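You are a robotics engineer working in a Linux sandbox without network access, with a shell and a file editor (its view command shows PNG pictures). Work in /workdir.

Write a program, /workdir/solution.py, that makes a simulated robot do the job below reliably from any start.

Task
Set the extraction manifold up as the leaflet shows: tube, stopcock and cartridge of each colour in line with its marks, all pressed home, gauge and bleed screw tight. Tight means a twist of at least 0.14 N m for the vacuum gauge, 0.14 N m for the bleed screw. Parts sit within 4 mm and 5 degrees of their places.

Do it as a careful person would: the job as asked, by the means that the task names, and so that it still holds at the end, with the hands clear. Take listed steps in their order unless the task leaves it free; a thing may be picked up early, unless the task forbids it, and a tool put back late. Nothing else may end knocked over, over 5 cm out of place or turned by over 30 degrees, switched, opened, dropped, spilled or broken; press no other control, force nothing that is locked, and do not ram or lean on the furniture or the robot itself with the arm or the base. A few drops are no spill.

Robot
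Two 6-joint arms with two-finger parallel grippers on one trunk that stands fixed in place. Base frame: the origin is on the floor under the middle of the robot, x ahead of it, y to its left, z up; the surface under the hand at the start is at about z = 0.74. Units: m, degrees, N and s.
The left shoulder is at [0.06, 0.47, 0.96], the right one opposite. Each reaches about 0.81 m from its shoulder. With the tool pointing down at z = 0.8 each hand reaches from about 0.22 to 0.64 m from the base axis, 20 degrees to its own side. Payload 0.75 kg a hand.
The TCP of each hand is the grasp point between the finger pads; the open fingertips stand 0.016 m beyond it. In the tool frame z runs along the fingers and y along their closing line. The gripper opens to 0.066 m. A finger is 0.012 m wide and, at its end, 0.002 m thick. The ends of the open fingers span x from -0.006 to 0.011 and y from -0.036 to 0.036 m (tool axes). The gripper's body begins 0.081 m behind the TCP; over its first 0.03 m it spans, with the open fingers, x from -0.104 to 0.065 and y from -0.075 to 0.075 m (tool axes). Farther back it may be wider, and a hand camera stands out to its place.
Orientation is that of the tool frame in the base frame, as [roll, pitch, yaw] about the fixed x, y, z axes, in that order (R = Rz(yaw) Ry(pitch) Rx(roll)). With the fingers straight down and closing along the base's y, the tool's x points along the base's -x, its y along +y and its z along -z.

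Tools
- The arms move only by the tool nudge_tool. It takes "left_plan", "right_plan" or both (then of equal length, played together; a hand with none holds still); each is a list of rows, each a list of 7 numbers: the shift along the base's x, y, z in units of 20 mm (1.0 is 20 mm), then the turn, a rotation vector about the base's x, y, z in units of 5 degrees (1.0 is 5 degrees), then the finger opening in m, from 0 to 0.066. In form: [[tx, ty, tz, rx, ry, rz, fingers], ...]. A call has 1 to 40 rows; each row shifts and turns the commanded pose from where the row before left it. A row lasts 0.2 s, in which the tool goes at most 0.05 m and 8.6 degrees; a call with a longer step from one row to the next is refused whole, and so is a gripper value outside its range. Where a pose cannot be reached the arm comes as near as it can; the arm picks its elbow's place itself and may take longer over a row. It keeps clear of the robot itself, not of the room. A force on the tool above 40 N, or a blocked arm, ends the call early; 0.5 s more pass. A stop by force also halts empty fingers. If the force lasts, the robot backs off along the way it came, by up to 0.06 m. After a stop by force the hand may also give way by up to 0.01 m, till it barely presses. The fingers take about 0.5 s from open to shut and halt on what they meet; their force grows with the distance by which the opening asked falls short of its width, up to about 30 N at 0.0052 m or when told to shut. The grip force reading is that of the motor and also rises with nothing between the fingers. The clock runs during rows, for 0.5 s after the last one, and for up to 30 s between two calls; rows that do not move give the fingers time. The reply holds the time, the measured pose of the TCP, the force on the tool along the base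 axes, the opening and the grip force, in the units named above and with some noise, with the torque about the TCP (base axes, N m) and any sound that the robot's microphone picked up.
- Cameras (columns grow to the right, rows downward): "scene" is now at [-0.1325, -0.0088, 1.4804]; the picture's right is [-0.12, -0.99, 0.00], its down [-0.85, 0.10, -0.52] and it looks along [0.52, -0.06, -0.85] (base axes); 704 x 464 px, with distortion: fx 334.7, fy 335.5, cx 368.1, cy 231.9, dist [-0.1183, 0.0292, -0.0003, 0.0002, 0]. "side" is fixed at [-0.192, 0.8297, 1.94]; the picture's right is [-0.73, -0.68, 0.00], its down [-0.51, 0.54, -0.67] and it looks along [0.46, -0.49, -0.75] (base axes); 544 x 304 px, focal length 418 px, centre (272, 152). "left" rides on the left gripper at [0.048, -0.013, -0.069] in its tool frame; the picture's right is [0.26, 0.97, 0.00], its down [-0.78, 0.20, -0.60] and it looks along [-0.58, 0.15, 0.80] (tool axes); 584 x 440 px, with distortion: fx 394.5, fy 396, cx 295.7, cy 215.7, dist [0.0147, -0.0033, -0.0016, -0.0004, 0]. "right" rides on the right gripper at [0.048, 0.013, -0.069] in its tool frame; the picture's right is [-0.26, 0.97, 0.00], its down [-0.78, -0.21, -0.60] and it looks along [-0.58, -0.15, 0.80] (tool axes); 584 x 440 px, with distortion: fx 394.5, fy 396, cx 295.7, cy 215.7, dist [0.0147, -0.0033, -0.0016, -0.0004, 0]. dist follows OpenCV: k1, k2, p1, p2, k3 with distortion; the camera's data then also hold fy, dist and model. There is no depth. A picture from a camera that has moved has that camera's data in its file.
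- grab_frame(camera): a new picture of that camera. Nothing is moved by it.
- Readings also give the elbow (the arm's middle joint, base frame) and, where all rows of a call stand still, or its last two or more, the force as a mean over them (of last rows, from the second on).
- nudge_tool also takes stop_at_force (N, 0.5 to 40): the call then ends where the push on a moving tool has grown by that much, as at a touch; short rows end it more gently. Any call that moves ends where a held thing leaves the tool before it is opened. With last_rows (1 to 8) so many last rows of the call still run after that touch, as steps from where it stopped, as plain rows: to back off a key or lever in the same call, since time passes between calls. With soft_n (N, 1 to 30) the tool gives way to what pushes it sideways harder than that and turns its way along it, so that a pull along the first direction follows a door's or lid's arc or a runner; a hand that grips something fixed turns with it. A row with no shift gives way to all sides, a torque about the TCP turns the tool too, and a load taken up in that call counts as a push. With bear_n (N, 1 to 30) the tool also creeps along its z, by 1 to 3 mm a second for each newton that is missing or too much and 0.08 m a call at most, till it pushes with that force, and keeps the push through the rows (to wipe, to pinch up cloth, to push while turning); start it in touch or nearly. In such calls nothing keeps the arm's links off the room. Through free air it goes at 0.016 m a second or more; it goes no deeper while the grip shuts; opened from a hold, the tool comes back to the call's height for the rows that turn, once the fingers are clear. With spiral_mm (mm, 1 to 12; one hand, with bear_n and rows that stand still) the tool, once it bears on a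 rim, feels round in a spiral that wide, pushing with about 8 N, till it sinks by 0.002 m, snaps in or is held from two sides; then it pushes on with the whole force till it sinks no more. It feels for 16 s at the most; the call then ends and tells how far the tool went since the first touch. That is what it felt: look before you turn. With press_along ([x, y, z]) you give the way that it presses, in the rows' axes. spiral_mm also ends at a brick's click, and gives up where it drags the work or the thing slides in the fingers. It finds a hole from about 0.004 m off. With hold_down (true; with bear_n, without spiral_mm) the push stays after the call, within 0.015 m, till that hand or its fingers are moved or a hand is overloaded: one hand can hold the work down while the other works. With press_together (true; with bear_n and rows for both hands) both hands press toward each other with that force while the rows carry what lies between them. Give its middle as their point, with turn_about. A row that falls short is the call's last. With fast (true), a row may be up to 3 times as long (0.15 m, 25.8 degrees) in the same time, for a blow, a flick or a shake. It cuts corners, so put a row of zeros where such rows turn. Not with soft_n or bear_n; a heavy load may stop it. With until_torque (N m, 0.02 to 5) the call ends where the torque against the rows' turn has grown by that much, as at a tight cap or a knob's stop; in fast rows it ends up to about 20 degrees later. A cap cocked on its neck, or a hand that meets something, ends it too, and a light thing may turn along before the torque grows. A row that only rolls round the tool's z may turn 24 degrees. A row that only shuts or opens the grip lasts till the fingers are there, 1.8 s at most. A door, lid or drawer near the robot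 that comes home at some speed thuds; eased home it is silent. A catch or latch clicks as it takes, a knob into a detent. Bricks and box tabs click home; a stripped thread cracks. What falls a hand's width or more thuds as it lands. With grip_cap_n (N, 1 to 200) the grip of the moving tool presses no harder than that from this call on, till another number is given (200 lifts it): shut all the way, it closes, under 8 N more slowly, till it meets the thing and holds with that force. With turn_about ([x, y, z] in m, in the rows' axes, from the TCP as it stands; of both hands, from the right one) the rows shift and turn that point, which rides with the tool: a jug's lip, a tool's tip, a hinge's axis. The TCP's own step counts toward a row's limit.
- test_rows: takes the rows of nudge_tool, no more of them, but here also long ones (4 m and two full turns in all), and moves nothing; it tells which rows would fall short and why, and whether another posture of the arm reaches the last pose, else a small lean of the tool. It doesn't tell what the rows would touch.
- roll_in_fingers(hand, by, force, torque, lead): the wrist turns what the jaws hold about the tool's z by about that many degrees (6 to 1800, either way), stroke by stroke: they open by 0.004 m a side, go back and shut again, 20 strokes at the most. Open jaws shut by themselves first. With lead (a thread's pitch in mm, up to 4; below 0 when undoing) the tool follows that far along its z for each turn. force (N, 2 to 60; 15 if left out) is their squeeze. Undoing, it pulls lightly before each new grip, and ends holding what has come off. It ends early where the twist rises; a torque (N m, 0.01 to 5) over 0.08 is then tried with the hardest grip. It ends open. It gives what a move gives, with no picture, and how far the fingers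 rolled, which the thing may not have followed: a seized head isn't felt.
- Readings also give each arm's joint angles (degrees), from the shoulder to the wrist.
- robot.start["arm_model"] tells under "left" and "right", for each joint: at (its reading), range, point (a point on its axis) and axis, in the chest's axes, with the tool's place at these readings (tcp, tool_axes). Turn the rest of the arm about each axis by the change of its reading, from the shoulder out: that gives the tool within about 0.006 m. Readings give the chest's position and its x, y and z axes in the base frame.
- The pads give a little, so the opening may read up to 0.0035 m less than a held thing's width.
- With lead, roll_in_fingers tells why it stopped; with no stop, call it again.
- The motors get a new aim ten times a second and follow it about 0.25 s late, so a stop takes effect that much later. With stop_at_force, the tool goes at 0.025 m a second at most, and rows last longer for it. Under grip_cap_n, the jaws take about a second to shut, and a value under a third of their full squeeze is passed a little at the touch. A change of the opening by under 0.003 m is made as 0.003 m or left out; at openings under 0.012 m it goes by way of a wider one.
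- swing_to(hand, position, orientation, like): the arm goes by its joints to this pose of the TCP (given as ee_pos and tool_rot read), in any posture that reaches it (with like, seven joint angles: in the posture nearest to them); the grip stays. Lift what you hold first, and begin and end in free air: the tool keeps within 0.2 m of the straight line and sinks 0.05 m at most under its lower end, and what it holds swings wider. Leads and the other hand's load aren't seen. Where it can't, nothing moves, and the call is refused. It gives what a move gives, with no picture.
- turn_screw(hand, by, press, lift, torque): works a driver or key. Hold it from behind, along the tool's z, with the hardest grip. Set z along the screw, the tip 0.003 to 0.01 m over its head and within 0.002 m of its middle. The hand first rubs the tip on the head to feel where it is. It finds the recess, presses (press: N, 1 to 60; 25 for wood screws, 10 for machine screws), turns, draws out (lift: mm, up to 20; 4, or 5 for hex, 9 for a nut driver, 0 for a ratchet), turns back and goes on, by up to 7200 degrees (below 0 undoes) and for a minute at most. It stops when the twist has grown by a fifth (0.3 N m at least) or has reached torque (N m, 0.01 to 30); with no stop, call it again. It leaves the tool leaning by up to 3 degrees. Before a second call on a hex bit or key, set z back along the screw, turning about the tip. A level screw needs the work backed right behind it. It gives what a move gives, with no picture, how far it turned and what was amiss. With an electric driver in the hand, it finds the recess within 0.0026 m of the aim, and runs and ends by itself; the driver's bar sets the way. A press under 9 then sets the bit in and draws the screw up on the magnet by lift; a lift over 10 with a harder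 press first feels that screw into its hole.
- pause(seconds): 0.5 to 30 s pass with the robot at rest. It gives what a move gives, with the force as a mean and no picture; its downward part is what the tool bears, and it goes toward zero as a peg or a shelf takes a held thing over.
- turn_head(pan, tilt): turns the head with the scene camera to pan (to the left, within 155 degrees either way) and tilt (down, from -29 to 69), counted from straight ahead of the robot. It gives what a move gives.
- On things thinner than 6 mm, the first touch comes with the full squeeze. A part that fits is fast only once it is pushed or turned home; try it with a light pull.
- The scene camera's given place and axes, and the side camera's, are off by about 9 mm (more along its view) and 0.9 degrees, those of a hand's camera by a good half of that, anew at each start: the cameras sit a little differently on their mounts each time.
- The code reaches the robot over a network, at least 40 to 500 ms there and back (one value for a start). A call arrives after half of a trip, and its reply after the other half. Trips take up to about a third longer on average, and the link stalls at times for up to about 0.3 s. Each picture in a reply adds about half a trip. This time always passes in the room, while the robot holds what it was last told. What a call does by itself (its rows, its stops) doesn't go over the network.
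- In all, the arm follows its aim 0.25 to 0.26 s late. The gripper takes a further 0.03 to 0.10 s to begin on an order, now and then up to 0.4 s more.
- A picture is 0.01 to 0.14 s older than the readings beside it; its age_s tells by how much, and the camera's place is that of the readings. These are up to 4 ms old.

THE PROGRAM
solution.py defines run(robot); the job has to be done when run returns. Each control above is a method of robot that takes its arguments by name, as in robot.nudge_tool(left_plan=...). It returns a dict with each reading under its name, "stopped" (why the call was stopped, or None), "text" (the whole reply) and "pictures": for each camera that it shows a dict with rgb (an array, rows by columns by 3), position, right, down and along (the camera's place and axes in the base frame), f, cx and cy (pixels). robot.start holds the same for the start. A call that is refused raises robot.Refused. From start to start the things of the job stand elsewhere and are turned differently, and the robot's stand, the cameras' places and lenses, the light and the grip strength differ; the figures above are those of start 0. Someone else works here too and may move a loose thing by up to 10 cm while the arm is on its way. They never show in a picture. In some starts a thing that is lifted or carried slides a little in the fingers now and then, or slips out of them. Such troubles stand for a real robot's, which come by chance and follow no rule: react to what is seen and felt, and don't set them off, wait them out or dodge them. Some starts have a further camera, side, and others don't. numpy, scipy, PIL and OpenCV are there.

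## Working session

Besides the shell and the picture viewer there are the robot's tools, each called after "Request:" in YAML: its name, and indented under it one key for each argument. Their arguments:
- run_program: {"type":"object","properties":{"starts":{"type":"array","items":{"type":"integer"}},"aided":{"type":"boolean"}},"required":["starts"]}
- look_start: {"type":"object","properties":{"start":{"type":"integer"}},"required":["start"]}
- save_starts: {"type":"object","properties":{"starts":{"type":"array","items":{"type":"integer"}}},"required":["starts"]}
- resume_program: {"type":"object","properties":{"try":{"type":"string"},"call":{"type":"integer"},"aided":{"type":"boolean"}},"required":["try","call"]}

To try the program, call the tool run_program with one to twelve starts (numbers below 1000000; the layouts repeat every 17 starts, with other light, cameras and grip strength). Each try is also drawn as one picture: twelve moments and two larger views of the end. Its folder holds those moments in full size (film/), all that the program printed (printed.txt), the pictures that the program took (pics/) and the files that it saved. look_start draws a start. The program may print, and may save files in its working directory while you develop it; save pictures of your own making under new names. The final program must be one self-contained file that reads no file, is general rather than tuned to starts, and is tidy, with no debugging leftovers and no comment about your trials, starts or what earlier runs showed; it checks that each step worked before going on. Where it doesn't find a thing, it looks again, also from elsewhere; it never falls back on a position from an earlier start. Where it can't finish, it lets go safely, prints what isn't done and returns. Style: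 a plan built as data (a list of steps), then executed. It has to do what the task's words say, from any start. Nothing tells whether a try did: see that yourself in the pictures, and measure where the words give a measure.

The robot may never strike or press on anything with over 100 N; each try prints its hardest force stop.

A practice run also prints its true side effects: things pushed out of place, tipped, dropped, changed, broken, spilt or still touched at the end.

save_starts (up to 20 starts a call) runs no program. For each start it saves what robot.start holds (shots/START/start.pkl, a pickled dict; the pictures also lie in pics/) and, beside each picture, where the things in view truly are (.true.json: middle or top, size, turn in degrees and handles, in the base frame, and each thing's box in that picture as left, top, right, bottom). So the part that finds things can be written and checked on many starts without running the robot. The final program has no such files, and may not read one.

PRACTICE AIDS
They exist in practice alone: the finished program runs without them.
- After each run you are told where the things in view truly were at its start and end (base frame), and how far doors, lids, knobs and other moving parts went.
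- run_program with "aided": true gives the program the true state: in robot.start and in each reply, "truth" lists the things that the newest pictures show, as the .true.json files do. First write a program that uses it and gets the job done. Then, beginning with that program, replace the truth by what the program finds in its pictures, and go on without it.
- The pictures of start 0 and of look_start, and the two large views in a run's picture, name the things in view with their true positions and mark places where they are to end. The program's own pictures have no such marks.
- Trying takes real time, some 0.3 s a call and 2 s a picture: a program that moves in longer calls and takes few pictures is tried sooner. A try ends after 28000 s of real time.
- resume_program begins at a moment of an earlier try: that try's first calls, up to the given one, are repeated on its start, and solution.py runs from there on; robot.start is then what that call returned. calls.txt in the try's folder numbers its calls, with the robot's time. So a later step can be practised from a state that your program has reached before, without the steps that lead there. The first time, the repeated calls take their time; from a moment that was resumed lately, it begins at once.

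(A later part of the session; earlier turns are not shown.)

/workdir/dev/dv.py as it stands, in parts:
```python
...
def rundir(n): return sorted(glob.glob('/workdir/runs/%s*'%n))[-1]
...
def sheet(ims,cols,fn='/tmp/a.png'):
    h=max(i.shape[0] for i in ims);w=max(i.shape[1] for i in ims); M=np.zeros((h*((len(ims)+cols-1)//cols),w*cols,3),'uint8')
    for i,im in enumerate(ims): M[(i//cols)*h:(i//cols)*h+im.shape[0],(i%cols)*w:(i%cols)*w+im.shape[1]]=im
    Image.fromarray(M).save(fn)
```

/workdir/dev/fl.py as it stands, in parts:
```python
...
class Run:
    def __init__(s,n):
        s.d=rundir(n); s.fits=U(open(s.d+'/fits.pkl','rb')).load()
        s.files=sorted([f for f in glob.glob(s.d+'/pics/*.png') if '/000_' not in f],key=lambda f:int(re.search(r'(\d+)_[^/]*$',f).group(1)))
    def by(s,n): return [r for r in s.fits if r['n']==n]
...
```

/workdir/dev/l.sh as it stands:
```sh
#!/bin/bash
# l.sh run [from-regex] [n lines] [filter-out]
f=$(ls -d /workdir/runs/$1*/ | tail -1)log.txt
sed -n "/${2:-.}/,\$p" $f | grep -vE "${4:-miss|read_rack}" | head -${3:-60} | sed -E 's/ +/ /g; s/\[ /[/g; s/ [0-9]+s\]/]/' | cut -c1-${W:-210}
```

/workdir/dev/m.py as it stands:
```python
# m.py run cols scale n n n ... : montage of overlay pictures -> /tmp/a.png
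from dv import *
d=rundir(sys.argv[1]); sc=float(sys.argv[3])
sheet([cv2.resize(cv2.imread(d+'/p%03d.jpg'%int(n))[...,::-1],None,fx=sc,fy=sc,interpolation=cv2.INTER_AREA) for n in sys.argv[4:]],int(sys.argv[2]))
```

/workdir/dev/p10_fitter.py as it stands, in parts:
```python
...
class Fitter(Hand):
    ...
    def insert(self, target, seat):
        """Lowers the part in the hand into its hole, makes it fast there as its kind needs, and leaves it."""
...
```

View /workdir/runs/036_start37/film.png

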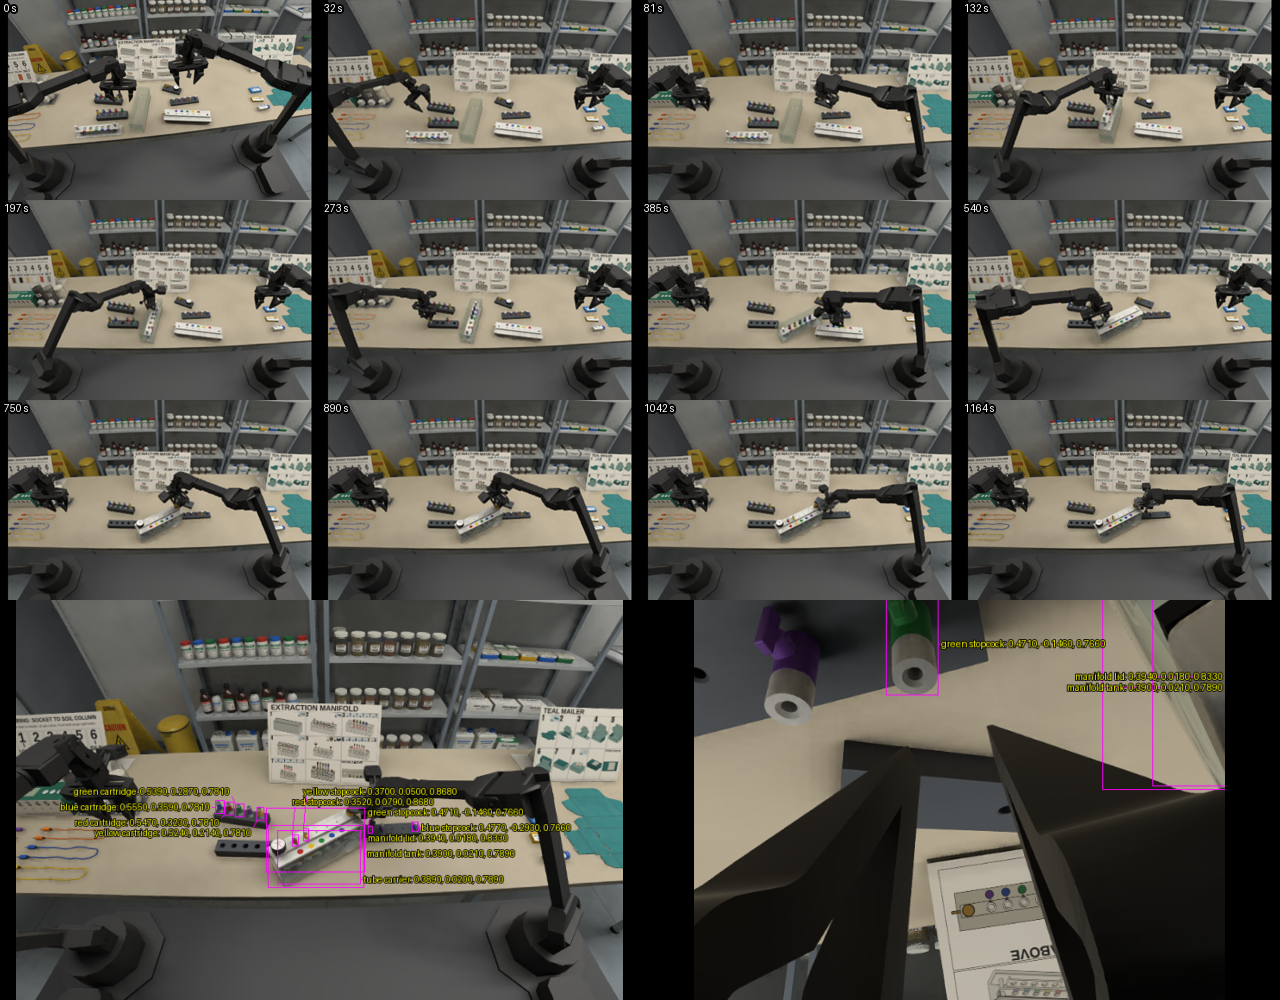

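```bash
cd /workdir/dev && W=190 ./l.sh 036_start46 '.' 60 'miss|nudge|turn_' | cut -c1-150 | head -64; python m.py 036_start46 3 0.72 1 2 3 4 5 6
```

```text
[0] fit p1 calibrate s0.94 w0.93 d0.23 n139 ch [8.2 -3. -0.1] [-0.2 -0.1 -0.4]
[0] fit p2 calibrate s0.96 w0.95 d0.24 n142 ch [2.4 -1.2 -3.9] [0. -0.3 0.1]
[0] ###### 0 find the things
[0] CK 0 step 0
[6] fit p3 read_rack<inspect_rack<find_things s0.58 w0.35 d0.90 n311 ch [3.8 14.2 3.3] [0.3 -0.3 7. ]
[6] fit p3 read_rack<inspect_rack<find_things s0.57 w0.39 d0.90 n314 ch [-0. 0.2 0. ] [0.2 0.1 0.1]
[6] fit p3 read_rack<inspect_rack<find_things s0.65 w0.18 d1.17 n285 ch [-2.9 8.3 -0.8] [0.2 -0.1 -10.7]
[6] fit p3 read_rack<inspect_rack<find_things s0.65 w0.18 d1.18 n280 ch [0. 0. 0.] [-0. -0.2 -0.2]
[6] fit p3 read_rack<inspect_rack<find_things s0.31 w0.17 d2.70 n246 ch [-10.2 9.6 2.2] [-0.1 1.8 -9.1]
[6] fit p3 read_rack<inspect_rack<find_things s0.30 w0.15 d2.43 n250 ch [-0. -0.1 0.1] [-0.1 -0.1 -0.1]
[6] fit p3 read_rack<inspect_rack<find_things s0.36 w0.11 d2.66 n202 ch [-4.2 -7.5 1.6] [-0.1 -1.2 -9.6]
[6] fit p3 read_rack<inspect_rack<find_things s0.33 w0.11 d2.31 n195 ch [0. -0.5 -0.5] [-0.1 0.5 -0.6]
[8] fit p4 read_rack<inspect_rack<find_things s0.56 w0.43 d2.18 n227 ch [-2.3 7. -0.2] [0.3 0.6 -2.4]
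[8] fit p4 read_rack<inspect_rack<find_things s0.52 w0.35 d2.10 n227 ch [-0.3 0.3 -0.6] [0.2 0.3 0. ]
[8] fit p4 read_rack<inspect_rack<find_things s0.89 w0.78 d1.32 n215 ch [-1.4 8.3 -2.2] [0.4 0. -1.1]
[8] fit p4 read_rack<inspect_rack<find_things s0.88 w0.78 d1.33 n216 ch [-0. 0.1 -0.2] [0.1 0.1 0. ]
[8] fit p4 read_rack<inspect_rack<find_things s0.27 w0.18 d3.52 n208 ch [-7.3 -1.9 0.1] [-0.2 0.1 -2.1]
[8] fit p4 read_rack<inspect_rack<find_things s0.31 w0.12 d3.64 n221 ch [3.1 5.2 2.7] [-0.1 1.1 -8.3]
[8] fit p4 read_rack<inspect_rack<find_things s0.20 w0.10 d3.77 n187 ch [4.2 -6.5 2. ] [0.1 -1.1 -5.8]
[8] fit p4 read_rack<inspect_rack<find_things s0.33 w0.10 d4.28 n199 ch [-0.1 2.8 0. ] [0.1 -0.3 -4.6]
[8] CAL left [0.04 -0.12 -0.09 -0.4 0.45 0.23] [0.3 0. 2. ] res [0. -0. -0.2 0.3 0. 0. ] rms 0.14
[10] fit p5 read_rack<inspect_rack<find_things s0.38 w0.04 d4.02 n116 ch [4.7 5.4 1.2] [0.1 0.1 0.5]
[10] fit p5 read_rack<inspect_rack<find_things s0.40 w0.05 d3.42 n142 ch [0.2 -0.6 0.9] [-0. 0.5 0.3]
[10] fit p5 read_rack<inspect_rack<find_things s0.88 w0.82 d2.71 n77 ch [-1.5 -0.6 0.4] [0. 0.4 0.7]
[10] fit p5 read_rack<inspect_rack<find_things s0.88 w0.85 d2.57 n74 ch [-0.1 0.1 -0.1] [0.1 0.1 0.1]
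[10] fit p5 read_rack<inspect_rack<find_things s0.64 w0.11 d5.93 n48 ch [0.3 -12.5 -2. ] [-0. -0.1 0.3]
[10] fit p5 read_rack<inspect_rack<find_things s0.65 w0.11 d5.93 n49 ch [0.1 -0.1 0.2] [-0. -0. -0.]
[10] fit p5 read_rack<inspect_rack<find_things s0.65 w0.15 d5.95 n47 ch [-0.4 12.6 -1.8] [0. 0.1 0.3]
[10] fit p5 read_rack<inspect_rack<find_things s0.65 w0.10 d5.89 n49 ch [-0. 0.1 0.1] [0. 0.1 -0. ]
[12] fit p6 read_rack<inspect_rack<find_things s0.19 w0.04 d5.16 n135 ch [-8. -1.1 -0.1] [0.4 0.1 -0.7]
[12] fit p6 read_rack<inspect_rack<find_things s0.27 w0.08 d5.22 n99 ch [0.1 -0.7 -1.9] [0.1 -0.1 -0.9]
[12] fit p6 read_rack<inspect_rack<find_things s0.31 w0.07 d5.10 n97 ch [-8.3 -1.7 0.9] [0.1 -0.2 0. ]
[12] fit p6 read_rack<inspect_rack<find_things s0.56 w0.15 d3.08 n151 ch [-0.3 0.5 -1.6] [-0.3 -0.3 -0.1]
[12] fit p6 read_rack<inspect_rack<find_things s0.74 w0.74 d13.59 n14 ch [0. -3.8 -0.4] [0. -0. 0.]
[12] fit p6 read_rack<inspect_rack<find_things s0.77 w0.77 d13.59 n17 ch [0. -0. -0.] [0. -0. 0.]
[12] fit p6 read_rack<inspect_rack<find_things s0.75 w0.75 d7.06 n19 ch [-1. 3.7 -0.5] [0. -0. 0.]
[12] fit p6 read_rack<inspect_rack<find_things s0.77 w0.77 d13.59 n17 ch [0. -0. 0.] [0. 0. 0.]
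[14] fit p7 read_rack<inspect_rack<find_things s0.56 w0.27 d2.42 n140 ch [-3.3 4.4 3.6] [0.8 -0.9 1.8]
[14] fit p7 read_rack<inspect_rack<find_things s0.57 w0.28 d2.03 n144 ch [-0.8 -0.1 0.5] [1.2 -0. 0. ]
[14] fit p7 read_rack<inspect_rack<find_things s0.86 w0.53 d1.37 n123 ch [-4.6 2.6 1.8] [0.8 -0.3 2.3]
[14] fit p7 read_rack<inspect_rack<find_things s0.90 w0.65 d1.25 n118 ch [-0.1 0.3 -0.2] [0.4 0. 0. ]
[14] fit p7 read_rack<inspect_rack<find_things s0.46 w0.17 d6.10 n63 ch [-13.1 -1.1 -0.6] [0.2 -0.8 1.8]
[14] fit p7 read_rack<inspect_rack<find_things s0.41 w0.16 d2.99 n65 ch [-5.8 0.1 -0.2] [0.1 -0.2 -0.1]
[14] fit p7 read_rack<inspect_rack<find_things s0.55 w0.12 d4.77 n50 ch [-0.8 1.6 0.8] [-0.2 0.6 2. ]
[14] fit p7 read_rack<inspect_rack<find_things s0.49 w0.15 d4.66 n48 ch [0.2 0.2 0.2] [-0.1 0.1 -0. ]
[14] CAL left [-0.06 -0.09 -0.13 -0.21 1.05 -0.54] [3. -0.2 2.2] res [0. -0.2 0.1 1.5 -0.7 0.1] rms 0.60
[16] fit p8 find<seek<find_things s0.32 w0.20 d1.69 n388 ch [-3.1 -1.7 0.1] [-0. -0. 2.]
[16] fit p8 find<seek<find_things s0.95 w0.93 d0.77 n306 ch [-3.6 -2.4 -1.1] [-0.2 0.1 -0.3]
[16] fit p8 find<seek<find_things s0.58 w0.15 d1.94 n351 ch [-3.9 -3.1 -0.7] [-0.2 -0. -0.5]
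[16] fit p8 find<seek<find_things s0.43 w0.13 d2.16 n342 ch [-4.5 -3.3 -0.8] [-0.2 0. -0.4]
[16] CAL left [-0.17 -0. -0.18 0. 0.99 -0.77] [5. -0.4 2.4] res [-0. -0.1 -0.3 -0.3 0.2 0.1] rms 0.53
[18] fit p9 find<circle<find_things s0.93 w0.84 d2.35 n115 ch [5.6 2.5 6.5] [-0.5 -0.7 -0.6]
[18] CAL left [-0.12 0.39 0. 0.56 -0.02 -0.88] [3.9 -0.1 3.2] res [0.6 0.5 1.7 -0.3 -0.2 -0. ] rms 0.96
[20] fit p10 find<circle<find_things s0.93 w0.78 d2.79 n126 ch [1. 0.1 -1.1] [0.1 -0.5 -0.1]
[20] CAL left [-0.15 0.32 0.05 0.64 0.05 -0.99] [4. -0.2 3.2] res [0.6 0.1 -0.8 0.2 -1.3 -0.2] rms 0.95
[22] fit p11 find<circle<find_things s0.62 w0.20 d2.09 n164 ch [-1.9 -0.7 -0.1] [0.2 0.6 -0. ]
[22] fit p11 find<circle<find_things s0.57 w0.34 d1.36 n165 ch [-4.2 5.2 0.6] [0. 0.3 -3.1]
[22] fit p11 find<circle<find_things s0.21 w0.09 d2.24 n188 ch [0.3 -3.7 0.2] [0. 0. 0.1]
[22] fit p11 find<circle<find_things s0.23 w0.14 d2.76 n155 ch [-1.1 -5.9 -0.5] [-0. -0. 1.6]
[24] fit p12 find<circle<find_things s0.94 w0.81 d4.52 n115 ch [-0.3 -1.7 -0.8] [-0.4 0.6 0. ][ WARN:0@0.032] global loadsave.cpp:275 findDecoder imread_('/workdir/runs/036_start46/p003.jpg'): can't open/read file: check file path/integrity
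Traceback (most recent call last):
  File "/workdir/dev/m.py", line 4, in <module>
    sheet([cv2.resize(cv2.imread(d+'/p%03d.jpg'%int(n))[...,::-1],None,fx=sc,fy=sc,interpolation=cv2.INTER_AREA) for n in sys.argv[4:]],int(sys.argv[2]))
                      ~~~~~~~~~~~~~~~~~~~~~~~~~~~~~~~~~^^^^^^^^^^
TypeError: 'NoneType' object is not subscriptable
```

View /tmp/a.png

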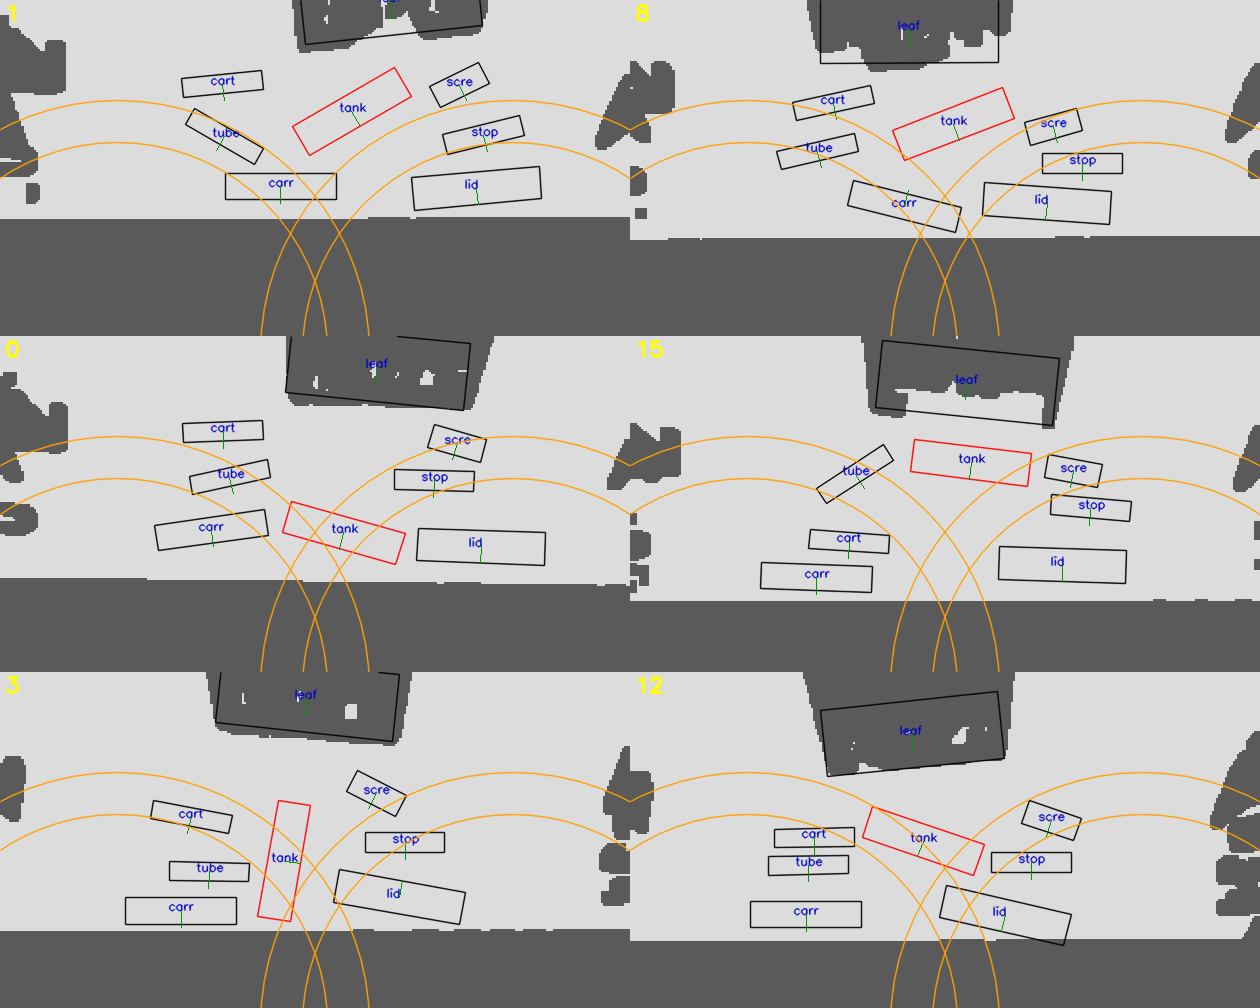

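```bash
cd /workdir/dev && cat > r.py <<'E'
# r.py run cols scale k.. = montage of the program's raw pictures (index into pics/, hand pictures turned upright)
from dv import *
import re
d=rundir(sys.argv[1]); F=sorted([f for f in glob.glob(d+'/pics/*.png') if '/000_' not in f],key=lambda f:int(re.search(r'(\d+)_[^/]*$',f).group(1)))
sc=float(sys.argv[3]); ims=[]
for k in sys.argv[4:]:
    f=F[int(k)]; im=np.array(Image.open(f).convert('RGB'))
    im=cv2.resize(im,(584,385))[np.r_[0:385,[384]*55]] if 'scene' in f else im[::-1,::-1]
    im=np.ascontiguousarray(cv2.resize(im,None,fx=sc,fy=sc,interpolation=cv2.INTER_AREA)); cv2.putText(im,k+' '+f.split('/')[-1][:-4],(4,14),0,.45,(255,255,0),1); ims.append(im)
sheet(ims,int(sys.argv[2]))
E
python r.py 036_start46 3 0.72 0 1 2 3 4 5; python - <<'E'
import sys; sys.path.insert(0,'/workdir/dev')
E
grep -E '\] (tank|carrier|lid|\w+ rack|leaflet) \(' /workdir/runs/036_start46/log.txt
```

```text
[43 122s] tank (512.9 30.6 740.0|-0.0 -0.0 -109.9)
[43 122s] carrier (336.5 317.9 740.0|-0.0 -0.0 -90.1)
[43 122s] lid (334.0 -165.3 740.0|-0.0 -0.0 -103.7)
[43 122s] cartridge rack (522.5 294.7 740.0|0.0 0.0 -89.8)
[43 122s] cartridge rack (523.6 294.7 740.0|0.0 0.0 -89.7)
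[43 122s] stopcock rack (465.7 -231.5 740.0|0.0 0.0 -89.0)
[43 122s] screw rack (566.6 -284.2 740.0|-0.0 -0.0 -109.9)
[43 122s] leaflet (794.0 54.0 740.0|0.0 0.0 -84.0)
```

View /tmp/a.png

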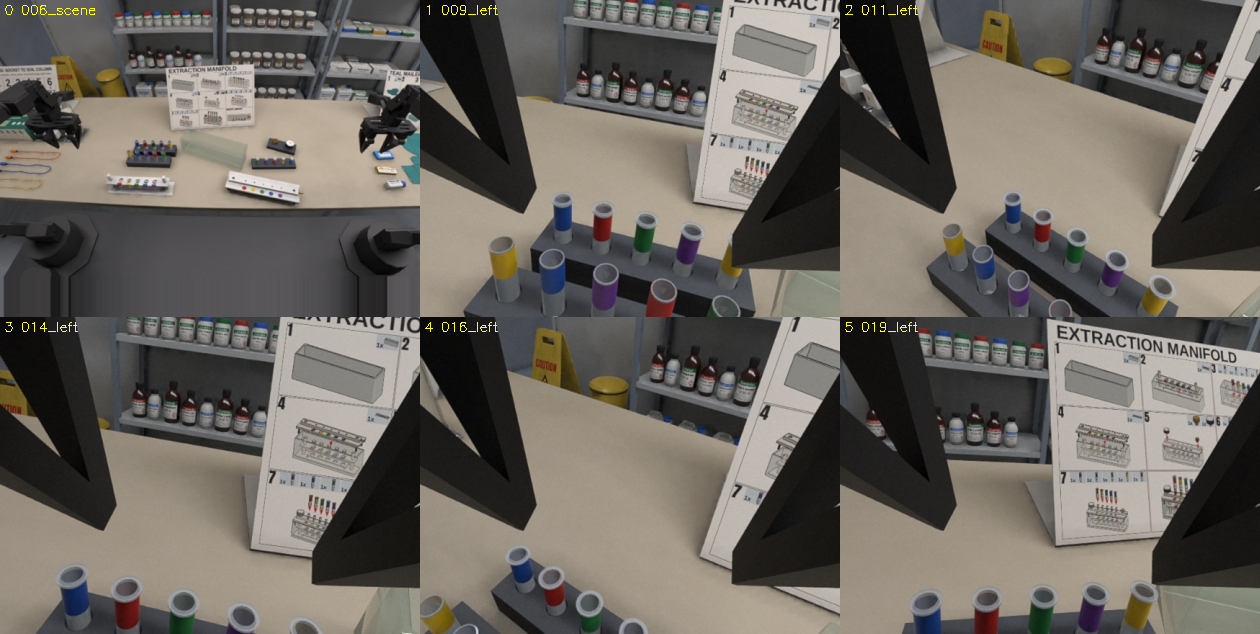

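```bash
cd /workdir/dev && W=170 ./l.sh 036_start42 '===== lid' 62 'miss|read_rack|TRUE' | grep -v 'regard_load' | cut -c1-150
```

```text
[271] ===== lid right cost 0.04 tilt 10 head 180 turns 0 0
[272] nudge r 35 go<travel<approach<fetch F [2.7 1.3 3.8] w43.6 z858.2
[273] fit p101 find<look<approach<fetch s0.94 w0.86 d0.48 n195 ch [-0.2 -0.5 0.3] [-0.1 0.3 0. ]
[274] nudge r 9 go<line_up<approach<fetch F [2.5 -1.6 3.3] w43.6 z831.2
[275] fit p102 glance<look<line_up<approach s0.91 w0.87 d0.34 n250 ch [-0. -0.1 -0.3] [-0.1 0.3 -0. ]
[276] nudge r 6 go<line_up<approach<fetch F [-5.2 1. 5.7] w43.5 z794.9
[277] nudge r 3 go<line_up<approach<fetch F [-8.8 1.1 0.5] w43.6 z796.2
[278] fit p103 glance<look<line_up<approach s0.81 w0.50 d0.26 n354 ch [0.1 0. 0.3] [-0.1 0.3 0.1]
[279] nudge r 1 grip<close_on<fetch<fit F [-11.3 1.4 0.1] w25.9 z796.4
[280] nudge r 8 go<rise<fetch<fit F [-1.1 -0.3 -9.6] w25.9 z836.0
[282] nudge r 34 go<travel<put_in_tank<deliver F [-10.5 -13.6 -5.6] w25.9 z927.1
[284] nudge l 23 go<travel<watch<put_in_tank F [-3.1 7.4 -3.7] w65.5 z1076.1
[285] fit p106 watch<watch<put_in_tank<deliver s0.95 w0.85 d1.09 n321 ch [-2.4 3.9 2.1] [-0.4 0.1 0.7]
[285] fit p106 find<watch<watch<put_in_tank s0.74 w0.73 d3.56 n83 ch [0.1 2. 0.1] [0.1 0. 0.9]
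[285] fit p106 find<watch<watch<put_in_tank s0.27 w0.22 d3.52 n138 ch [0.3 -18.7 0. ] [-0.1 0. -2.8]
[285] fit p106 find<watch<watch<put_in_tank s0.27 w0.20 d3.60 n99 ch [-4.5 12.1 0.1] [0.1 -0. 4.4]
[285] fit p106 find<watch<watch<put_in_tank s0.73 w0.69 d3.56 n86 ch [-4.9 -0.8 -0.4] [0.1 0.1 0.9]
[286] nudge l 14 go<travel<watch<put_in_tank F [1.6 12.8 -7. ] w65.5 z1121.4
[287] fit p107 watch<watch<put_in_tank<deliver s0.94 w0.64 d1.48 n319 ch [-4.7 3.1 -0.2] [0.1 -0.1 0.7]
[287] fit p107 find<watch<watch<put_in_tank s0.63 w0.50 d1.48 n101 ch [-2.5 1.3 -1.5] [0.1 0.1 0.8]
[287] link [-4.7 3.1 -0.2] rel (-0.4 -0.1 132.4|-0.6 -0.5 -0.2)
[288] nudge r 7 go<put_in_tank<deliver<fit F [8.7 14.1 -2.7] w25.9 z930.7
[290] fit p109 watch<watch<put_in_tank<deliver s0.86 w0.72 d1.24 n316 ch [-3.1 2.7 -3. ] [-0.5 0.1 0.5]
[290] fit p109 find<watch<watch<put_in_tank s0.64 w0.56 d1.72 n108 ch [-5.1 3.1 -1.8] [0.1 0.1 0.6]
[290] link [-3.1 2.7 -3. ] rel (-6.8 3.7 136.2|11.8 3.7 0.1)
[291] nudge r 4 go<put_in_tank<deliver<fit F [1.4 2.2 1.5] w25.9 z913.2
[292] nudge r 36 put_in_tank<deliver<fit F [-9.6 -11.2 -2.4] w25.9 z873.0
[294] fit p111 watch<watch<put_in_tank<deliver s0.96 w0.89 d1.30 n299 ch [-5. 3.2 -2.4] [-0.2 -0. 0.6]
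[294] fit p111 find<watch<watch<put_in_tank s0.51 w0.33 d2.83 n84 ch [-3.6 0.9 -0. ] [0. 0. 0.3]
[294] fit p111 find<watch<watch<put_in_tank s0.75 w0.26 d3.55 n43 ch [-8.6 -13.7 -0.8] [-0.1 -0. 0.9]
[294] fit p111 find<watch<watch<put_in_tank s0.10 w0.02 d7.13 n73 ch [-0.2 1.1 0.1] [0. -0. 0.8]
[294] fit p111 find<watch<watch<put_in_tank s0.07 w0.04 d6.10 n96 ch [-0.7 0.5 -0. ] [-0. 0. -0.3]
[295] nudge l 9 go<travel<watch<put_in_tank F [-0.5 -9.2 4.6] w65.5 z1128.3
[296] fit p112 watch<watch<put_in_tank<deliver s0.94 w0.81 d1.50 n272 ch [-1.5 4.4 -0.9] [-0.2 -0.4 0.3]
[296] fit p112 find<watch<watch<put_in_tank s0.59 w0.10 d3.65 n56 ch [-1.5 3.2 -0.5] [0.1 0.1 0.8]
[296] fit p112 find<watch<watch<put_in_tank s0.05 w0.04 d8.99 n59 ch [-0. -0.5 -0. ] [-0. 0. -0.1]
[296] fit p112 find<watch<watch<put_in_tank s0.10 w0.02 d7.93 n106 ch [-0.1 8.9 0.4] [-0. 0. -0.8]
[296] fit p112 find<watch<watch<put_in_tank s0.19 w0.18 d5.06 n78 ch [-1.2 -0.7 -0.1] [0. 0. 0.4]
[297] nudge l 16 go<travel<watch<put_in_tank F [0.8 -1.2 4.7] w65.5 z1044.9
[298] fit p113 watch<watch<put_in_tank<deliver s0.89 w0.80 d2.63 n152 ch [1. 4.9 0.6] [-0.6 -0.4 0.2]
[298] fit p113 find<watch<watch<put_in_tank s0.67 w0.66 d7.34 n43 ch [-0.6 3.2 -0. ] [-0. 0. 0.8]
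[298] fit p113 find<watch<watch<put_in_tank s0.10 w0.02 d6.34 n122 ch [0.7 -3.1 0. ] [-0. 0. -2.1]
[298] fit p113 find<watch<watch<put_in_tank s0.08 w0.04 d6.53 n109 ch [-0.1 -1.9 -0. ] [-0. 0. -1.4]
[298] fit p113 find<watch<watch<put_in_tank s0.27 w0.11 d7.63 n79 ch [0.1 4.1 0. ] [-0. -0. -0.5]
[299] nudge l 9 go<travel<watch<put_in_tank F [-7.6 5.2 -4.6] w65.5 z1045.7
[300] fit p114 watch<watch<put_in_tank<deliver s0.74 w0.23 d2.60 n96 ch [3.5 4. -0.6] [0.1 -0.5 0.5]
[301] nudge l 9 go<travel<watch<put_in_tank F [-5.7 2.9 -0.6] w65.5 z1041.3
[302] fit p115 watch<watch<put_in_tank<deliver s0.87 w0.82 d3.35 n118 ch [1.8 3.1 1.5] [-0.2 -0.2 0. ]
[302] TROUBLE Lost the tank was not found @ watch:2120<put_in_tank:2132<deliver:2104<fit:2094
[303] nudge r 8 go<rise<recover F [0.5 -0.6 -10. ] w25.9 z924.1
[304] nudge l 33 go<travel<park<park F [1.8 -0.7 5.2] w65.5 z1030.9
[305] nudge r 29 go<travel<park<park F [8.4 0.5 -0.2] w25.9 z1036.6
[306] LOCATE carrier 0.86135465 (389.9 -24.6 746.0|-0.0 -0.0 -91.2)
[307] nudge l 29 go<travel<seek<inspect F [0.1 -2.6 4.3] w65.5 z968.5
[308] fit p116 find<seek<inspect<recover s0.90 w0.88 d0.64 n514 ch [-1.9 3.6 0.1] [0.1 -0.3 0.4]
[308] CK 308 step 6
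[309] nudge l 29 go<travel<park<engage F [-6. -0.3 -3.8] w65.5 z1029.5
```

```bash
cd /workdir/dev && python t56.py 036_start34 036_start35 036_start39 036_start41 036_start42 036_start49 | sed -E 's/ +/ /g' | cut -c1-210
```

```text
036_start34
 red stopcock r t20 (-0.4,-0.4)10.2/8 TUG (0.9,-1.3)8.9/7 TUG (-0.5,-0.7)10.3/8 TUG (1.0,0.1)9.6/7 TUG (-2.0,1.7)10.3/8 TUG (-3.5,-2.5)10.6/8 TUG (2.0,-0.7)3.8/1 P10 (1.3,-1.0)3.4/1 P16! | end tilt 0 yaw -1.0
 yellow stopcock r t10 (0.1,-0.0)7.4/6 TUG (-0.1,-0.6)8.0/6 TUG (-3.3,0.2)9.4/8 TUG (0.1,0.1)8.1/6 TUG (-1.5,1.9)9.6/8 TUG (-1.8,-2.1)9.7/8 TUG (0.8,-0.7)3.0/1 P10 (0.3,-0.6)2.9/1 P16! | end tilt 0 yaw -1.0
 green stopcock r t10 (0.2,0.1)0.8/1 P10 (-0.2,0.5)0.6/1 P16 (0.0,0.6)0.5/1 P21! | end tilt 0 yaw -1.0
 blue stopcock r t0 (0.3,0.2)1.2/2 P10 (0.2,0.1)0.4/1 P16! | end tilt 0 yaw -1.0
 purple stopcock r t0 (0.7,0.3)1.3 P10 (0.2,0.5)-0.0 P16! | end 
 purple cartridge l t35 (0.7,0.2)5.5 P10 (0.4,0.4)4.8 P16! | end 
 blue cartridge l t28 (-0.2,0.4)5.7/6 P10 (-0.3,0.4)4.2/4 P16! | end tilt 2
 green cartridge l t35 (1.4,-1.1)7.5/8 TUG (-1.6,0.2)5.3/6 P10 (-1.5,0.7)3.9/5 P16! | end tilt 0
 yellow cartridge l t35 (0.5,0.2)4.5/6 P10 (0.7,0.4)2.9/5 P16 (0.2,0.3)2.1/4 P21! | end tilt 0
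 red cartridge l t28 (0.7,0.4)3.4/6 P10 (1.5,0.6)1.6/4 P16 (1.6,0.6)1.0/4 P21! | end tilt 0
036_start35
 red stopcock r t28 (0.4,-0.5)2.4/1 P10 (0.1,-0.0)2.1/1 P16! | end tilt 0 yaw 0.0
 yellow stopcock r t20 (0.2,0.4)1.1/1 P10 (-0.3,0.6)1.0/1 P16! | end tilt 0 yaw 1.0
 green stopcock r t10 (0.1,0.0)0.9/1 P10 (-0.0,-0.1)0.9/1 P16! | end tilt 0 yaw 0.0
 blue stopcock r t10 (0.7,-0.0)0.3/1 P10 (-0.1,0.4)-0.2/1 P16! | end tilt 0 yaw 1.0
 purple stopcock r t0 (0.4,-0.1)1.1 P10 (0.4,-0.2)0.9 P16 (-0.0,-0.1)-0.0 P21 (0.3,0.7)-1.8 P26 (-0.0,-0.5)0.3 TOP TOP TOP | end 
 purple cartridge l t42 (1.0,0.1)4.9 P10 (1.5,0.1)2.8 P16! | end 
 blue cartridge l t35 (-0.8,0.2)4.7/6 P10 (-0.8,0.3)3.4/5 P16! | end tilt 0
 green cartridge l t35 (0.6,0.6)4.3/6 P10 (-0.1,0.5)2.6/4 P16! | end tilt 1
 yellow cartridge l t49 (0.9,0.3)5.0/6 P10 (0.7,0.4)4.0/5 P16 (0.8,0.4)2.9/4 P21! | end tilt 1
 red cartridge l t28 (-0.6,0.2)4.3/6 P10 (0.0,0.4)2.0/4 P16! | end tilt 0
036_start39
 red stopcock r t28 (0.2,0.3)1.7/1 P10 (-0.2,0.7)1.4/1 P16! | end tilt 0 yaw -1.0
 yellow stopcock r t20 (0.3,0.5)1.3/1 P10 (0.0,0.7)1.1/1 P16! | end tilt 0 yaw -1.0
 green stopcock r t20 (0.6,-0.1)1.8/1 P10 (0.5,0.2)1.7/1 P16! | end tilt 0 yaw -1.0
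 blue stopcock r t10 (0.2,0.4)0.8/1 P10 (-0.0,0.9)0.7/1 P16! | end tilt 0 yaw -1.0
 purple stopcock r t10 (0.3,0.0)1.3 P10 (-0.0,0.5)1.0 P16! | end 
 purple cartridge l t35 (0.6,0.2)5.4 P10 (0.5,0.2)3.7 P16 (0.3,0.3)1.4 P21! | end 
 blue cartridge l t28 (-0.5,0.2)5.9/6 P10 (-0.8,0.0)5.3/5 P16! | end tilt 0
 green cartridge l t28 (-1.3,0.0)6.5/6 P10 (-1.3,-0.1)5.3/5 P16 (-0.6,0.2)4.1/4 P21! | end tilt 1
 yellow cartridge l t28 (-0.8,0.4)4.8/5 P10 (-0.8,0.4)4.0/4 P16! | end tilt 1
 red cartridge l t20 (-0.4,0.4)5.1/5 P10 (-0.6,0.3)4.9/4 P16! | end tilt 1
036_start41
 red stopcock r t20 (-0.2,-0.2)9.4/7 TUG (1.7,-1.2)3.6/1 P10 (0.9,-1.0)3.2/1 P16! | end tilt 0 yaw 0.0
 yellow stopcock r t10 (0.7,-0.2)2.2/1 P10 (0.4,-0.1)2.2/1 P16! | end tilt 0 yaw 0.0
 green stopcock r t10 (0.2,0.0)0.8/1 P10 (-0.0,0.1)0.7/1 P16 (0.2,0.0)0.6/1 P21! | end tilt 0 yaw 0.0
 blue stopcock r t0 (0.4,-0.1)0.5/1 P10 (-0.1,0.3)0.4/1 P16! | end tilt 0 yaw 1.0
 purple stopcock r t0 (0.7,-0.9)1.1 P10! | end 
 purple cartridge l t28 (-0.1,-0.1)4.1 P10 (1.1,0.6)3.0 P16 (0.7,0.6)3.0 P21! | end 
 blue cartridge l t20 (-0.8,0.2)5.8/6 P10 (-0.6,0.3)4.2/5 P16 (-0.5,0.4)3.8/4 P21! | end tilt 1
 green cartridge l t20 (-0.1,0.6)4.4/5 P10 (-0.1,0.6)4.2/5 P16 (-0.6,0.6)0.1/1 P21 (0.0,0.5)-1.1/0 P26 (-0.8,0.4)-0.9/0 TOP TOP TOP | end tilt 0
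 yellow cartridge l t28 (1.0,0.6)3.9/6 P10 (0.8,0.7)2.6/5 P16! | end tilt 1
 red cartridge l t10 (-0.7,-0.2)5.0/6 P10 (-0.9,-0.3)3.4/4 P16! | end tilt 0
036_start42
 red stopcock r t20 (0.2,-0.0)2.0/1 P10 (-0.2,-0.1)1.9/1 P16! | end tilt 0 yaw -1.0
 yellow stopcock r t10 (0.4,-0.2)1.4/1 P10 (-0.0,0.2)1.2/1 P16! | end tilt 0 yaw 0.0
 green stopcock r t10 (0.2,0.1)1.3/1 P10 (-0.2,0.5)0.9/1 P16! | end tilt 0 yaw 0.0
 blue stopcock r t0 (0.5,-0.0)0.9/1 P10! | end tilt 0 yaw 0.0
 purple stopcock r t0 (0.3,-0.2)1.0 P10 (-0.0,0.2)0.9 P16! | end 
 purple cartridge l t35 (1.0,-0.1)4.2 P10 (1.1,-0.1)2.8 P16 (0.8,0.1)2.0 P21! | end 
 blue cartridge l t28 (0.5,0.4)4.7/6 P10 (0.2,0.4)3.6/5 P16! | end tilt 1
 green cartridge l t28 (0.5,0.6)3.6/6 P10 (0.6,0.6)3.0/5 P16! | end tilt 0
 yellow cartridge l t35 (0.8,0.2)3.6/6 P10 (0.4,0.2)2.4/5 P16! | end tilt 1
 red cartridge l t20 (-0.2,0.4)5.2/6 P10 (-0.2,0.4)3.2/4 P16! | end tilt 0
036_start49
 red stopcock r t20 (0.6,-0.0)1.8/1 P10 (0.2,0.4)1.5/1 P16! | end tilt 0 yaw 0.0
 yellow stopcock r t10 (0.2,-0.9)2.2/1 P10 (0.2,-0.6)2.3/1 P16 (0.4,-0.8)2.4/1 P21! | end tilt 0 yaw -1.0
 green stopcock r t10 (0.1,-0.5)0.6/1 P10 (0.0,-0.2)0.4/1 P16! | end tilt 0 yaw 0.0
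 blue stopcock r t10 (-0.0,-0.6)0.9/1 P10 (-0.1,-0.3)0.7/1 P16! | end tilt 0 yaw 0.0
 purple stopcock r t10 (0.1,0.4)1.0 P10 (0.1,0.4)1.0 P16! | end 
 purple cartridge l t28 (-1.9,-0.0)6.0 P10 (-1.5,-0.2)4.9 P16! | end 
 blue cartridge l t20 (1.3,0.0)9.0/8 TUG (-1.4,0.0)6.4/6 P10 (-0.9,0.0)5.6/5 P16! | end tilt 2
 green cartridge l t20 (-0.1,0.1)3.7/4 P10 (-0.3,0.0)3.8/4 P16! | end tilt 1
 yellow cartridge l t28 (0.7,-0.3)8.4/8 TUG (-2.5,-0.7)6.5/6 P10 (-1.3,-0.2)2.9/3 P16! | end tilt 2
 red cartridge l t0 (-0.1,-0.1)5.8/4 P10 (-0.0,-0.1)5.2/4 P16! | end tilt 1
```

```bash
cd /workdir/runs/036_start41 && ls | grep -v '^p[0-9]\|^ck' ; sed -n '684,692p' calls.txt | cut -c1-260; cd /workdir/dev; W=200 ./l.sh 036_start41 '===== green cartridge' 200 'miss|read_rack|fit p' | grep -A16 'over (' | head -30; cat /workdir/runs/036_start41/pics/$(ls /workdir/runs/036_start41/pics | grep json | tail -1) | head -c 600
```

```text
calls.txt
film
film.png
fits.pkl
log.txt
pics
printed.txt
solution.py
684 1542.2 s grab_frame
685 1544.5 s nudge_tool
686 1544.8 s grab_frame
687 1547.2 s nudge_tool
688 1547.5 s grab_frame
689 1549.8 s nudge_tool
690 1550.2 s grab_frame
691 1552.5 s nudge_tool
692 1553.0 s grab_frame
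[682] over (0, 0) (-0.8 0.6 11.0|0.1 0.3 0.1)
[682] TRUE green cartridge in lid [-5. 0.5 185. ] yaw 16.0 tilts 0 1 foot [0.888, 0.963] base [0.374, -0.017, 0.832] -84.0
[683] nudge l 6 push<snap_in<insert<deliver F [4.2 -5.9 14.8] w13.9 z947.7
[684] load (-0.1 0.6 4.4|-0.0 -0.2 -0.0) slid (0.2 0.0 -0.1|0.1 -1.1 0.1)
[684] TRUE green cartridge in lid [-6. 0.6 179. ] yaw 16.0 tilts 0 1 foot [0.882, 0.956] base [0.374, -0.018, 0.832] -84.0
[685] nudge l 6 push<snap_in<insert<deliver F [-2. 1.8 12.7] w13.9 z947.5
[685] PUSH 10 False
[686] load (-0.1 0.6 4.2|-0.0 0.1 -0.1) slid (0.1 0.0 -0.1|0.1 -1.0 0.1)
[686] TRUE green cartridge in lid [-6. 0.6 179. ] yaw 16.0 tilts 0 1 foot [0.882, 0.956] base [0.374, -0.018, 0.832] -84.0
[687] nudge l 6 push<snap_in<insert<deliver F [3.6 -6.1 19.6] w13.9 z944.0
[687] PUSH 16 False
[688] load (-0.6 0.6 0.1|0.0 0.0 0.4) slid (0.1 0.0 -0.1|0.1 -1.0 0.1)
[688] TRUE green cartridge in lid [-6. 0.6 175. ] yaw 16.0 tilts 0 1 foot [0.878, 0.952] base [0.374, -0.018, 0.832] -84.0
[689] nudge l 6 push<snap_in<insert<deliver F [-3.1 5.8 23.6] w13.9 z942.3
[689] PUSH 21 False
[690] load (0.0 0.5 -1.1|0.1 0.0 -0.1) slid (0.2 -0.0 -0.1|0.1 -1.1 0.1)
[690] TRUE green cartridge in lid [-6. 0.6 174. ] yaw 16.0 tilts 0 1 foot [0.877, 0.951] base [0.374, -0.018, 0.832] -84.0
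--
[736] over (0, 0) (0.7 -0.7 12.5|-0.0 0.0 -0.2)
[736] TRUE yellow cartridge in lid [-38.3 -1. 188. ] yaw -15.0 tilts 0 1 foot [0.891, 0.966] base [0.374, -0.018, 0.832] -84.0
[737] nudge l 6 push<snap_in<insert<deliver F [-0.7 0. 6.1] w14.0 z949.8
[738] load (1.0 0.6 3.9|0.2 -0.0 -0.3) slid (1.2 0.3 -1.2|0.3 -1.1 0.1)
[738] TRUE yellow cartridge in lid [-39.2 0.1 180. ] yaw -15.0 tilts 0 1 foot [0.883, 0.957] base [0.374, -0.018, 0.832] -84.0
[739] nudge l 6 push<snap_in<insert<deliver F [3.3 -4.6 15.6] w14.0 z948.4
[739] PUSH 10 False
[740] load (0.8 0.7 2.6|0.2 0.1 0.0) slid (1.2 0.4 -1.2|0.3 -1.1 0.1)
[740] TRUE yellow cartridge in lid [-39.2 0.1 179. ] yaw -14.0 tilts 0 1 foot [0.881, 0.956] base [0.374, -0.018, 0.832] -84.0
[741] nudge l 6 push<snap_in<insert<deliver F [5.6 -8.9 20.7] w14.0 z943.8 heard: snap
[741] PUSH 16 True
[742] nudge l 2 ease<snap_in<insert<deliver F [4.6 -7.3 4.8] w14.0 z944.0
{"position": [0.3173, 0.0881, 1.0238], "right": [0.6225, 0.7818, -0.0365], "down": [0.5323, -0.3886, 0.752], "along": [0.5737, -0.4876, -0.6581], "f": 394.5, "cx": 295.7, "cy": 215.7, "fy": 396.0, "dist": [0.0147, -0.0033, -0.0016, -0.0004, 0], "model": "radial", "age_s": 0.045}
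```

```bash
cd /workdir/dev; W=200 ./l.sh 036_start35 '===== purple stopcock' 200 'miss|read_rack|fit p' | grep -A24 'over (' | head -30; for r in 34 35 39 41 42 49; do grep -c 'heard: snap' /workdir/runs/036_start$r/log.txt; done; cat /workdir/runs/036_start*/log.txt | grep -o 'heard: [a-z ,]*' | sort | uniq -c
```

```text
[649] over (0, 0) (1.2 0.0 11.3|-0.2 -0.2 -0.3)
[649] TRUE unseen lid purple stopcock
[650] nudge r 6 push<snap_in<insert<deliver F [2.2 2.7 7.2] w10.9 z882.1
[651] load (0.4 -0.1 1.1|-0.0 0.0 -0.1) slid (0.1 0.3 0.9|0.2 0.1 -1.1)
[651] TRUE unseen lid purple stopcock
[652] nudge r 6 push<snap_in<insert<deliver F [-6. -5.4 13.3] w10.9 z882.0
[652] PUSH 10 False
[653] load (0.4 -0.2 0.9|-0.0 0.0 -0.1) slid (0.1 0.3 1.0|0.1 0.1 -1.1)
[653] TRUE unseen lid purple stopcock
[654] nudge r 6 push<snap_in<insert<deliver F [1.5 0.9 22.7] w10.9 z881.8
[654] PUSH 16 False
[655] load (-0.0 -0.1 -0.0|-0.3 -0.0 0.2) slid (-0.0 0.2 1.0|-0.1 0.1 -0.8)
[655] TRUE unseen lid purple stopcock
[656] nudge r 6 push<snap_in<insert<deliver F [4.7 7.4 25. ] w10.6 z878.3
[656] PUSH 21 False
[657] load (0.3 0.7 -1.8|-0.7 0.1 0.4) slid (0.3 1.1 1.8|-0.4 0.2 -0.6)
[657] TRUE unseen lid purple stopcock
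[658] nudge r 6 push<snap_in<insert<deliver F [9.7 9.7 33.9] w10.6 z871.8
[658] PUSH 26 False
[659] SLIDE glance<snap_in<insert<deliver (-0.3 -0.1 8.6|-0.4 0.0 -0.6) s0.69
[659] load (-0.0 -0.5 0.3|-0.8 -0.2 -0.6) slid (-0.0 0.9 10.4|-0.9 0.2 -1.1)
[659] TRUE unseen lid purple stopcock
[660] nudge r 3 ease<snap_in<insert<deliver F [2.2 3. -5.8] w10.6 z871.6
[660] TRUE unseen lid purple stopcock
[661] nudge r 1 grip<let_go<insert<deliver F [-1.2 -2.4 -1.4] w22.6 z871.7
--
[712] over (0, 0) (0.2 0.1 12.9|-0.0 -0.1 -0.1)
[712] TRUE unseen lid purple cartridge
[713] nudge l 6 push<snap_in<insert<deliver F [-6.6 9.6 6.3] w14.1 z949.2
[714] load (1.0 0.1 4.9|-0.1 -0.2 0.0) slid (0.8 0.1 -2.4|0.1 -1.1 -0.2)
10
9
10
9
10
10
     65 heard: snap
      1 heard: thud stopped in row 
```

```bash
cd /workdir/dev; W=160 ./l.sh 036_start34 '===== red stopcock' 60 'miss|read_rack|nudge' | grep -v regard_load | sed -n '5,26p'; n=$(./l.sh 036_start34 '===== red stopcock' 60 'miss|read_rack|nudge' | grep -o 'fit p[0-9]* [a-z<_]*insert' | grep -o '[0-9]*' | uniq | head -4); echo $n; python m.py 036_start34 2 1 $n
```

```text
[461] fit p150 find<look<approach<insert s0.91 w0.83 d0.38 n294 ch [0.6 0.3 0.6] [-0.5 -0.1 -0.3]
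[463] fit p151 glance<look<line_up<approach s0.88 w0.67 d0.64 n181 ch [-1.2 0.5 -1.1] [-0.3 0.1 0.4]
[465] fit p152 glance<look<line_up<approach s0.75 w0.46 d0.72 n229 ch [-0.7 0.2 -0.5] [-0.2 0.1 -0.1]
[465] over (0, 0) (-0.3 -0.4 11.9|-0.1 0.0 -0.1)
[465] TRUE red stopcock in lid [-76. -4. 137.] yaw 0.0 tilts 0 1 foot [0.859, 0.895] base [0.365, -0.04, 0.832] -96.0
[467] fit p153 glance<snap_in<insert<deliver s0.72 w0.37 d0.72 n215 ch [-0.4 0.3 -0.2] [-0.1 0.1 0.1]
[467] load (-0.4 -0.4 10.2|-2.4 -0.4 -1.2) slid (0.2 -0.9 1.7|-2.5 -0.5 -1.8)
[467] TRUE red stopcock in lid [-76.1 -3. 135. ] yaw -1.0 tilts 0 4 foot [0.856, 0.894] base [0.365, -0.04, 0.832] -96.0
[469] fit p154 tug<snap_in<insert<deliver s0.79 w0.42 d0.88 n157 ch [0.4 -0.1 -5.4] [-0.1 0.3 0.1]
[469] TUG risen 10.3 lid -0.3 (-1.4 0.8 20.7|-2.1 -0.8 -1.5)
[472] fit p155 glance<look<line_up<insert s0.74 w0.50 d0.76 n219 ch [0.2 0.5 0.1] [-0. 0. -0.]
[474] fit p156 glance<look<line_up<insert s0.74 w0.48 d0.79 n210 ch [-0.3 -0.1 -0.2] [-0.1 0.1 0. ]
[474] over (-1.2, 0) (1.2 -1.9 11.9|-0.3 -0.4 -0.0)
[474] TRUE red stopcock in lid [-74.9 -4.9 136. ] yaw 0.0 tilts 0 2 foot [0.858, 0.895] base [0.365, -0.04, 0.832] -96.0
[476] SLIDE glance<snap_in<insert<deliver (0.0 0.5 -0.1|-4.8 -1.0 -0.7) s0.77
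[476] fit p157 glance<snap_in<insert<deliver s0.75 w0.42 d0.88 n184 ch [-0.2 -0. -0.3] [-0.1 0.1 0. ]
[476] load (0.9 -1.3 8.9|-4.2 -0.8 -0.6) slid (0.6 -2.7 1.9|-7.4 -1.5 -2.6)
[476] TRUE red stopcock in lid [-75. -3.9 134. ] yaw 0.0 tilts 0 5 foot [0.855, 0.893] base [0.365, -0.04, 0.832] -96.0
[478] fit p158 tug<snap_in<insert<deliver s0.83 w0.41 d0.83 n164 ch [0.2 -0.3 -3.9] [-0.2 0.3 -0. ]
[478] TUG risen 8.9 lid 0.6 (-0.8 -0.3 17.1|-4.2 -1.0 -1.0)
[480] fit p159 glance<look<line_up<insert s0.76 w0.40 d0.86 n173 ch [-0.3 0.3 0.2] [-0. 0.1 -0.1]
[480] over (0, 1.2) (-1.0 -0.9 11.1|-0.4 0.2 0.2)
150 153 154 155
```

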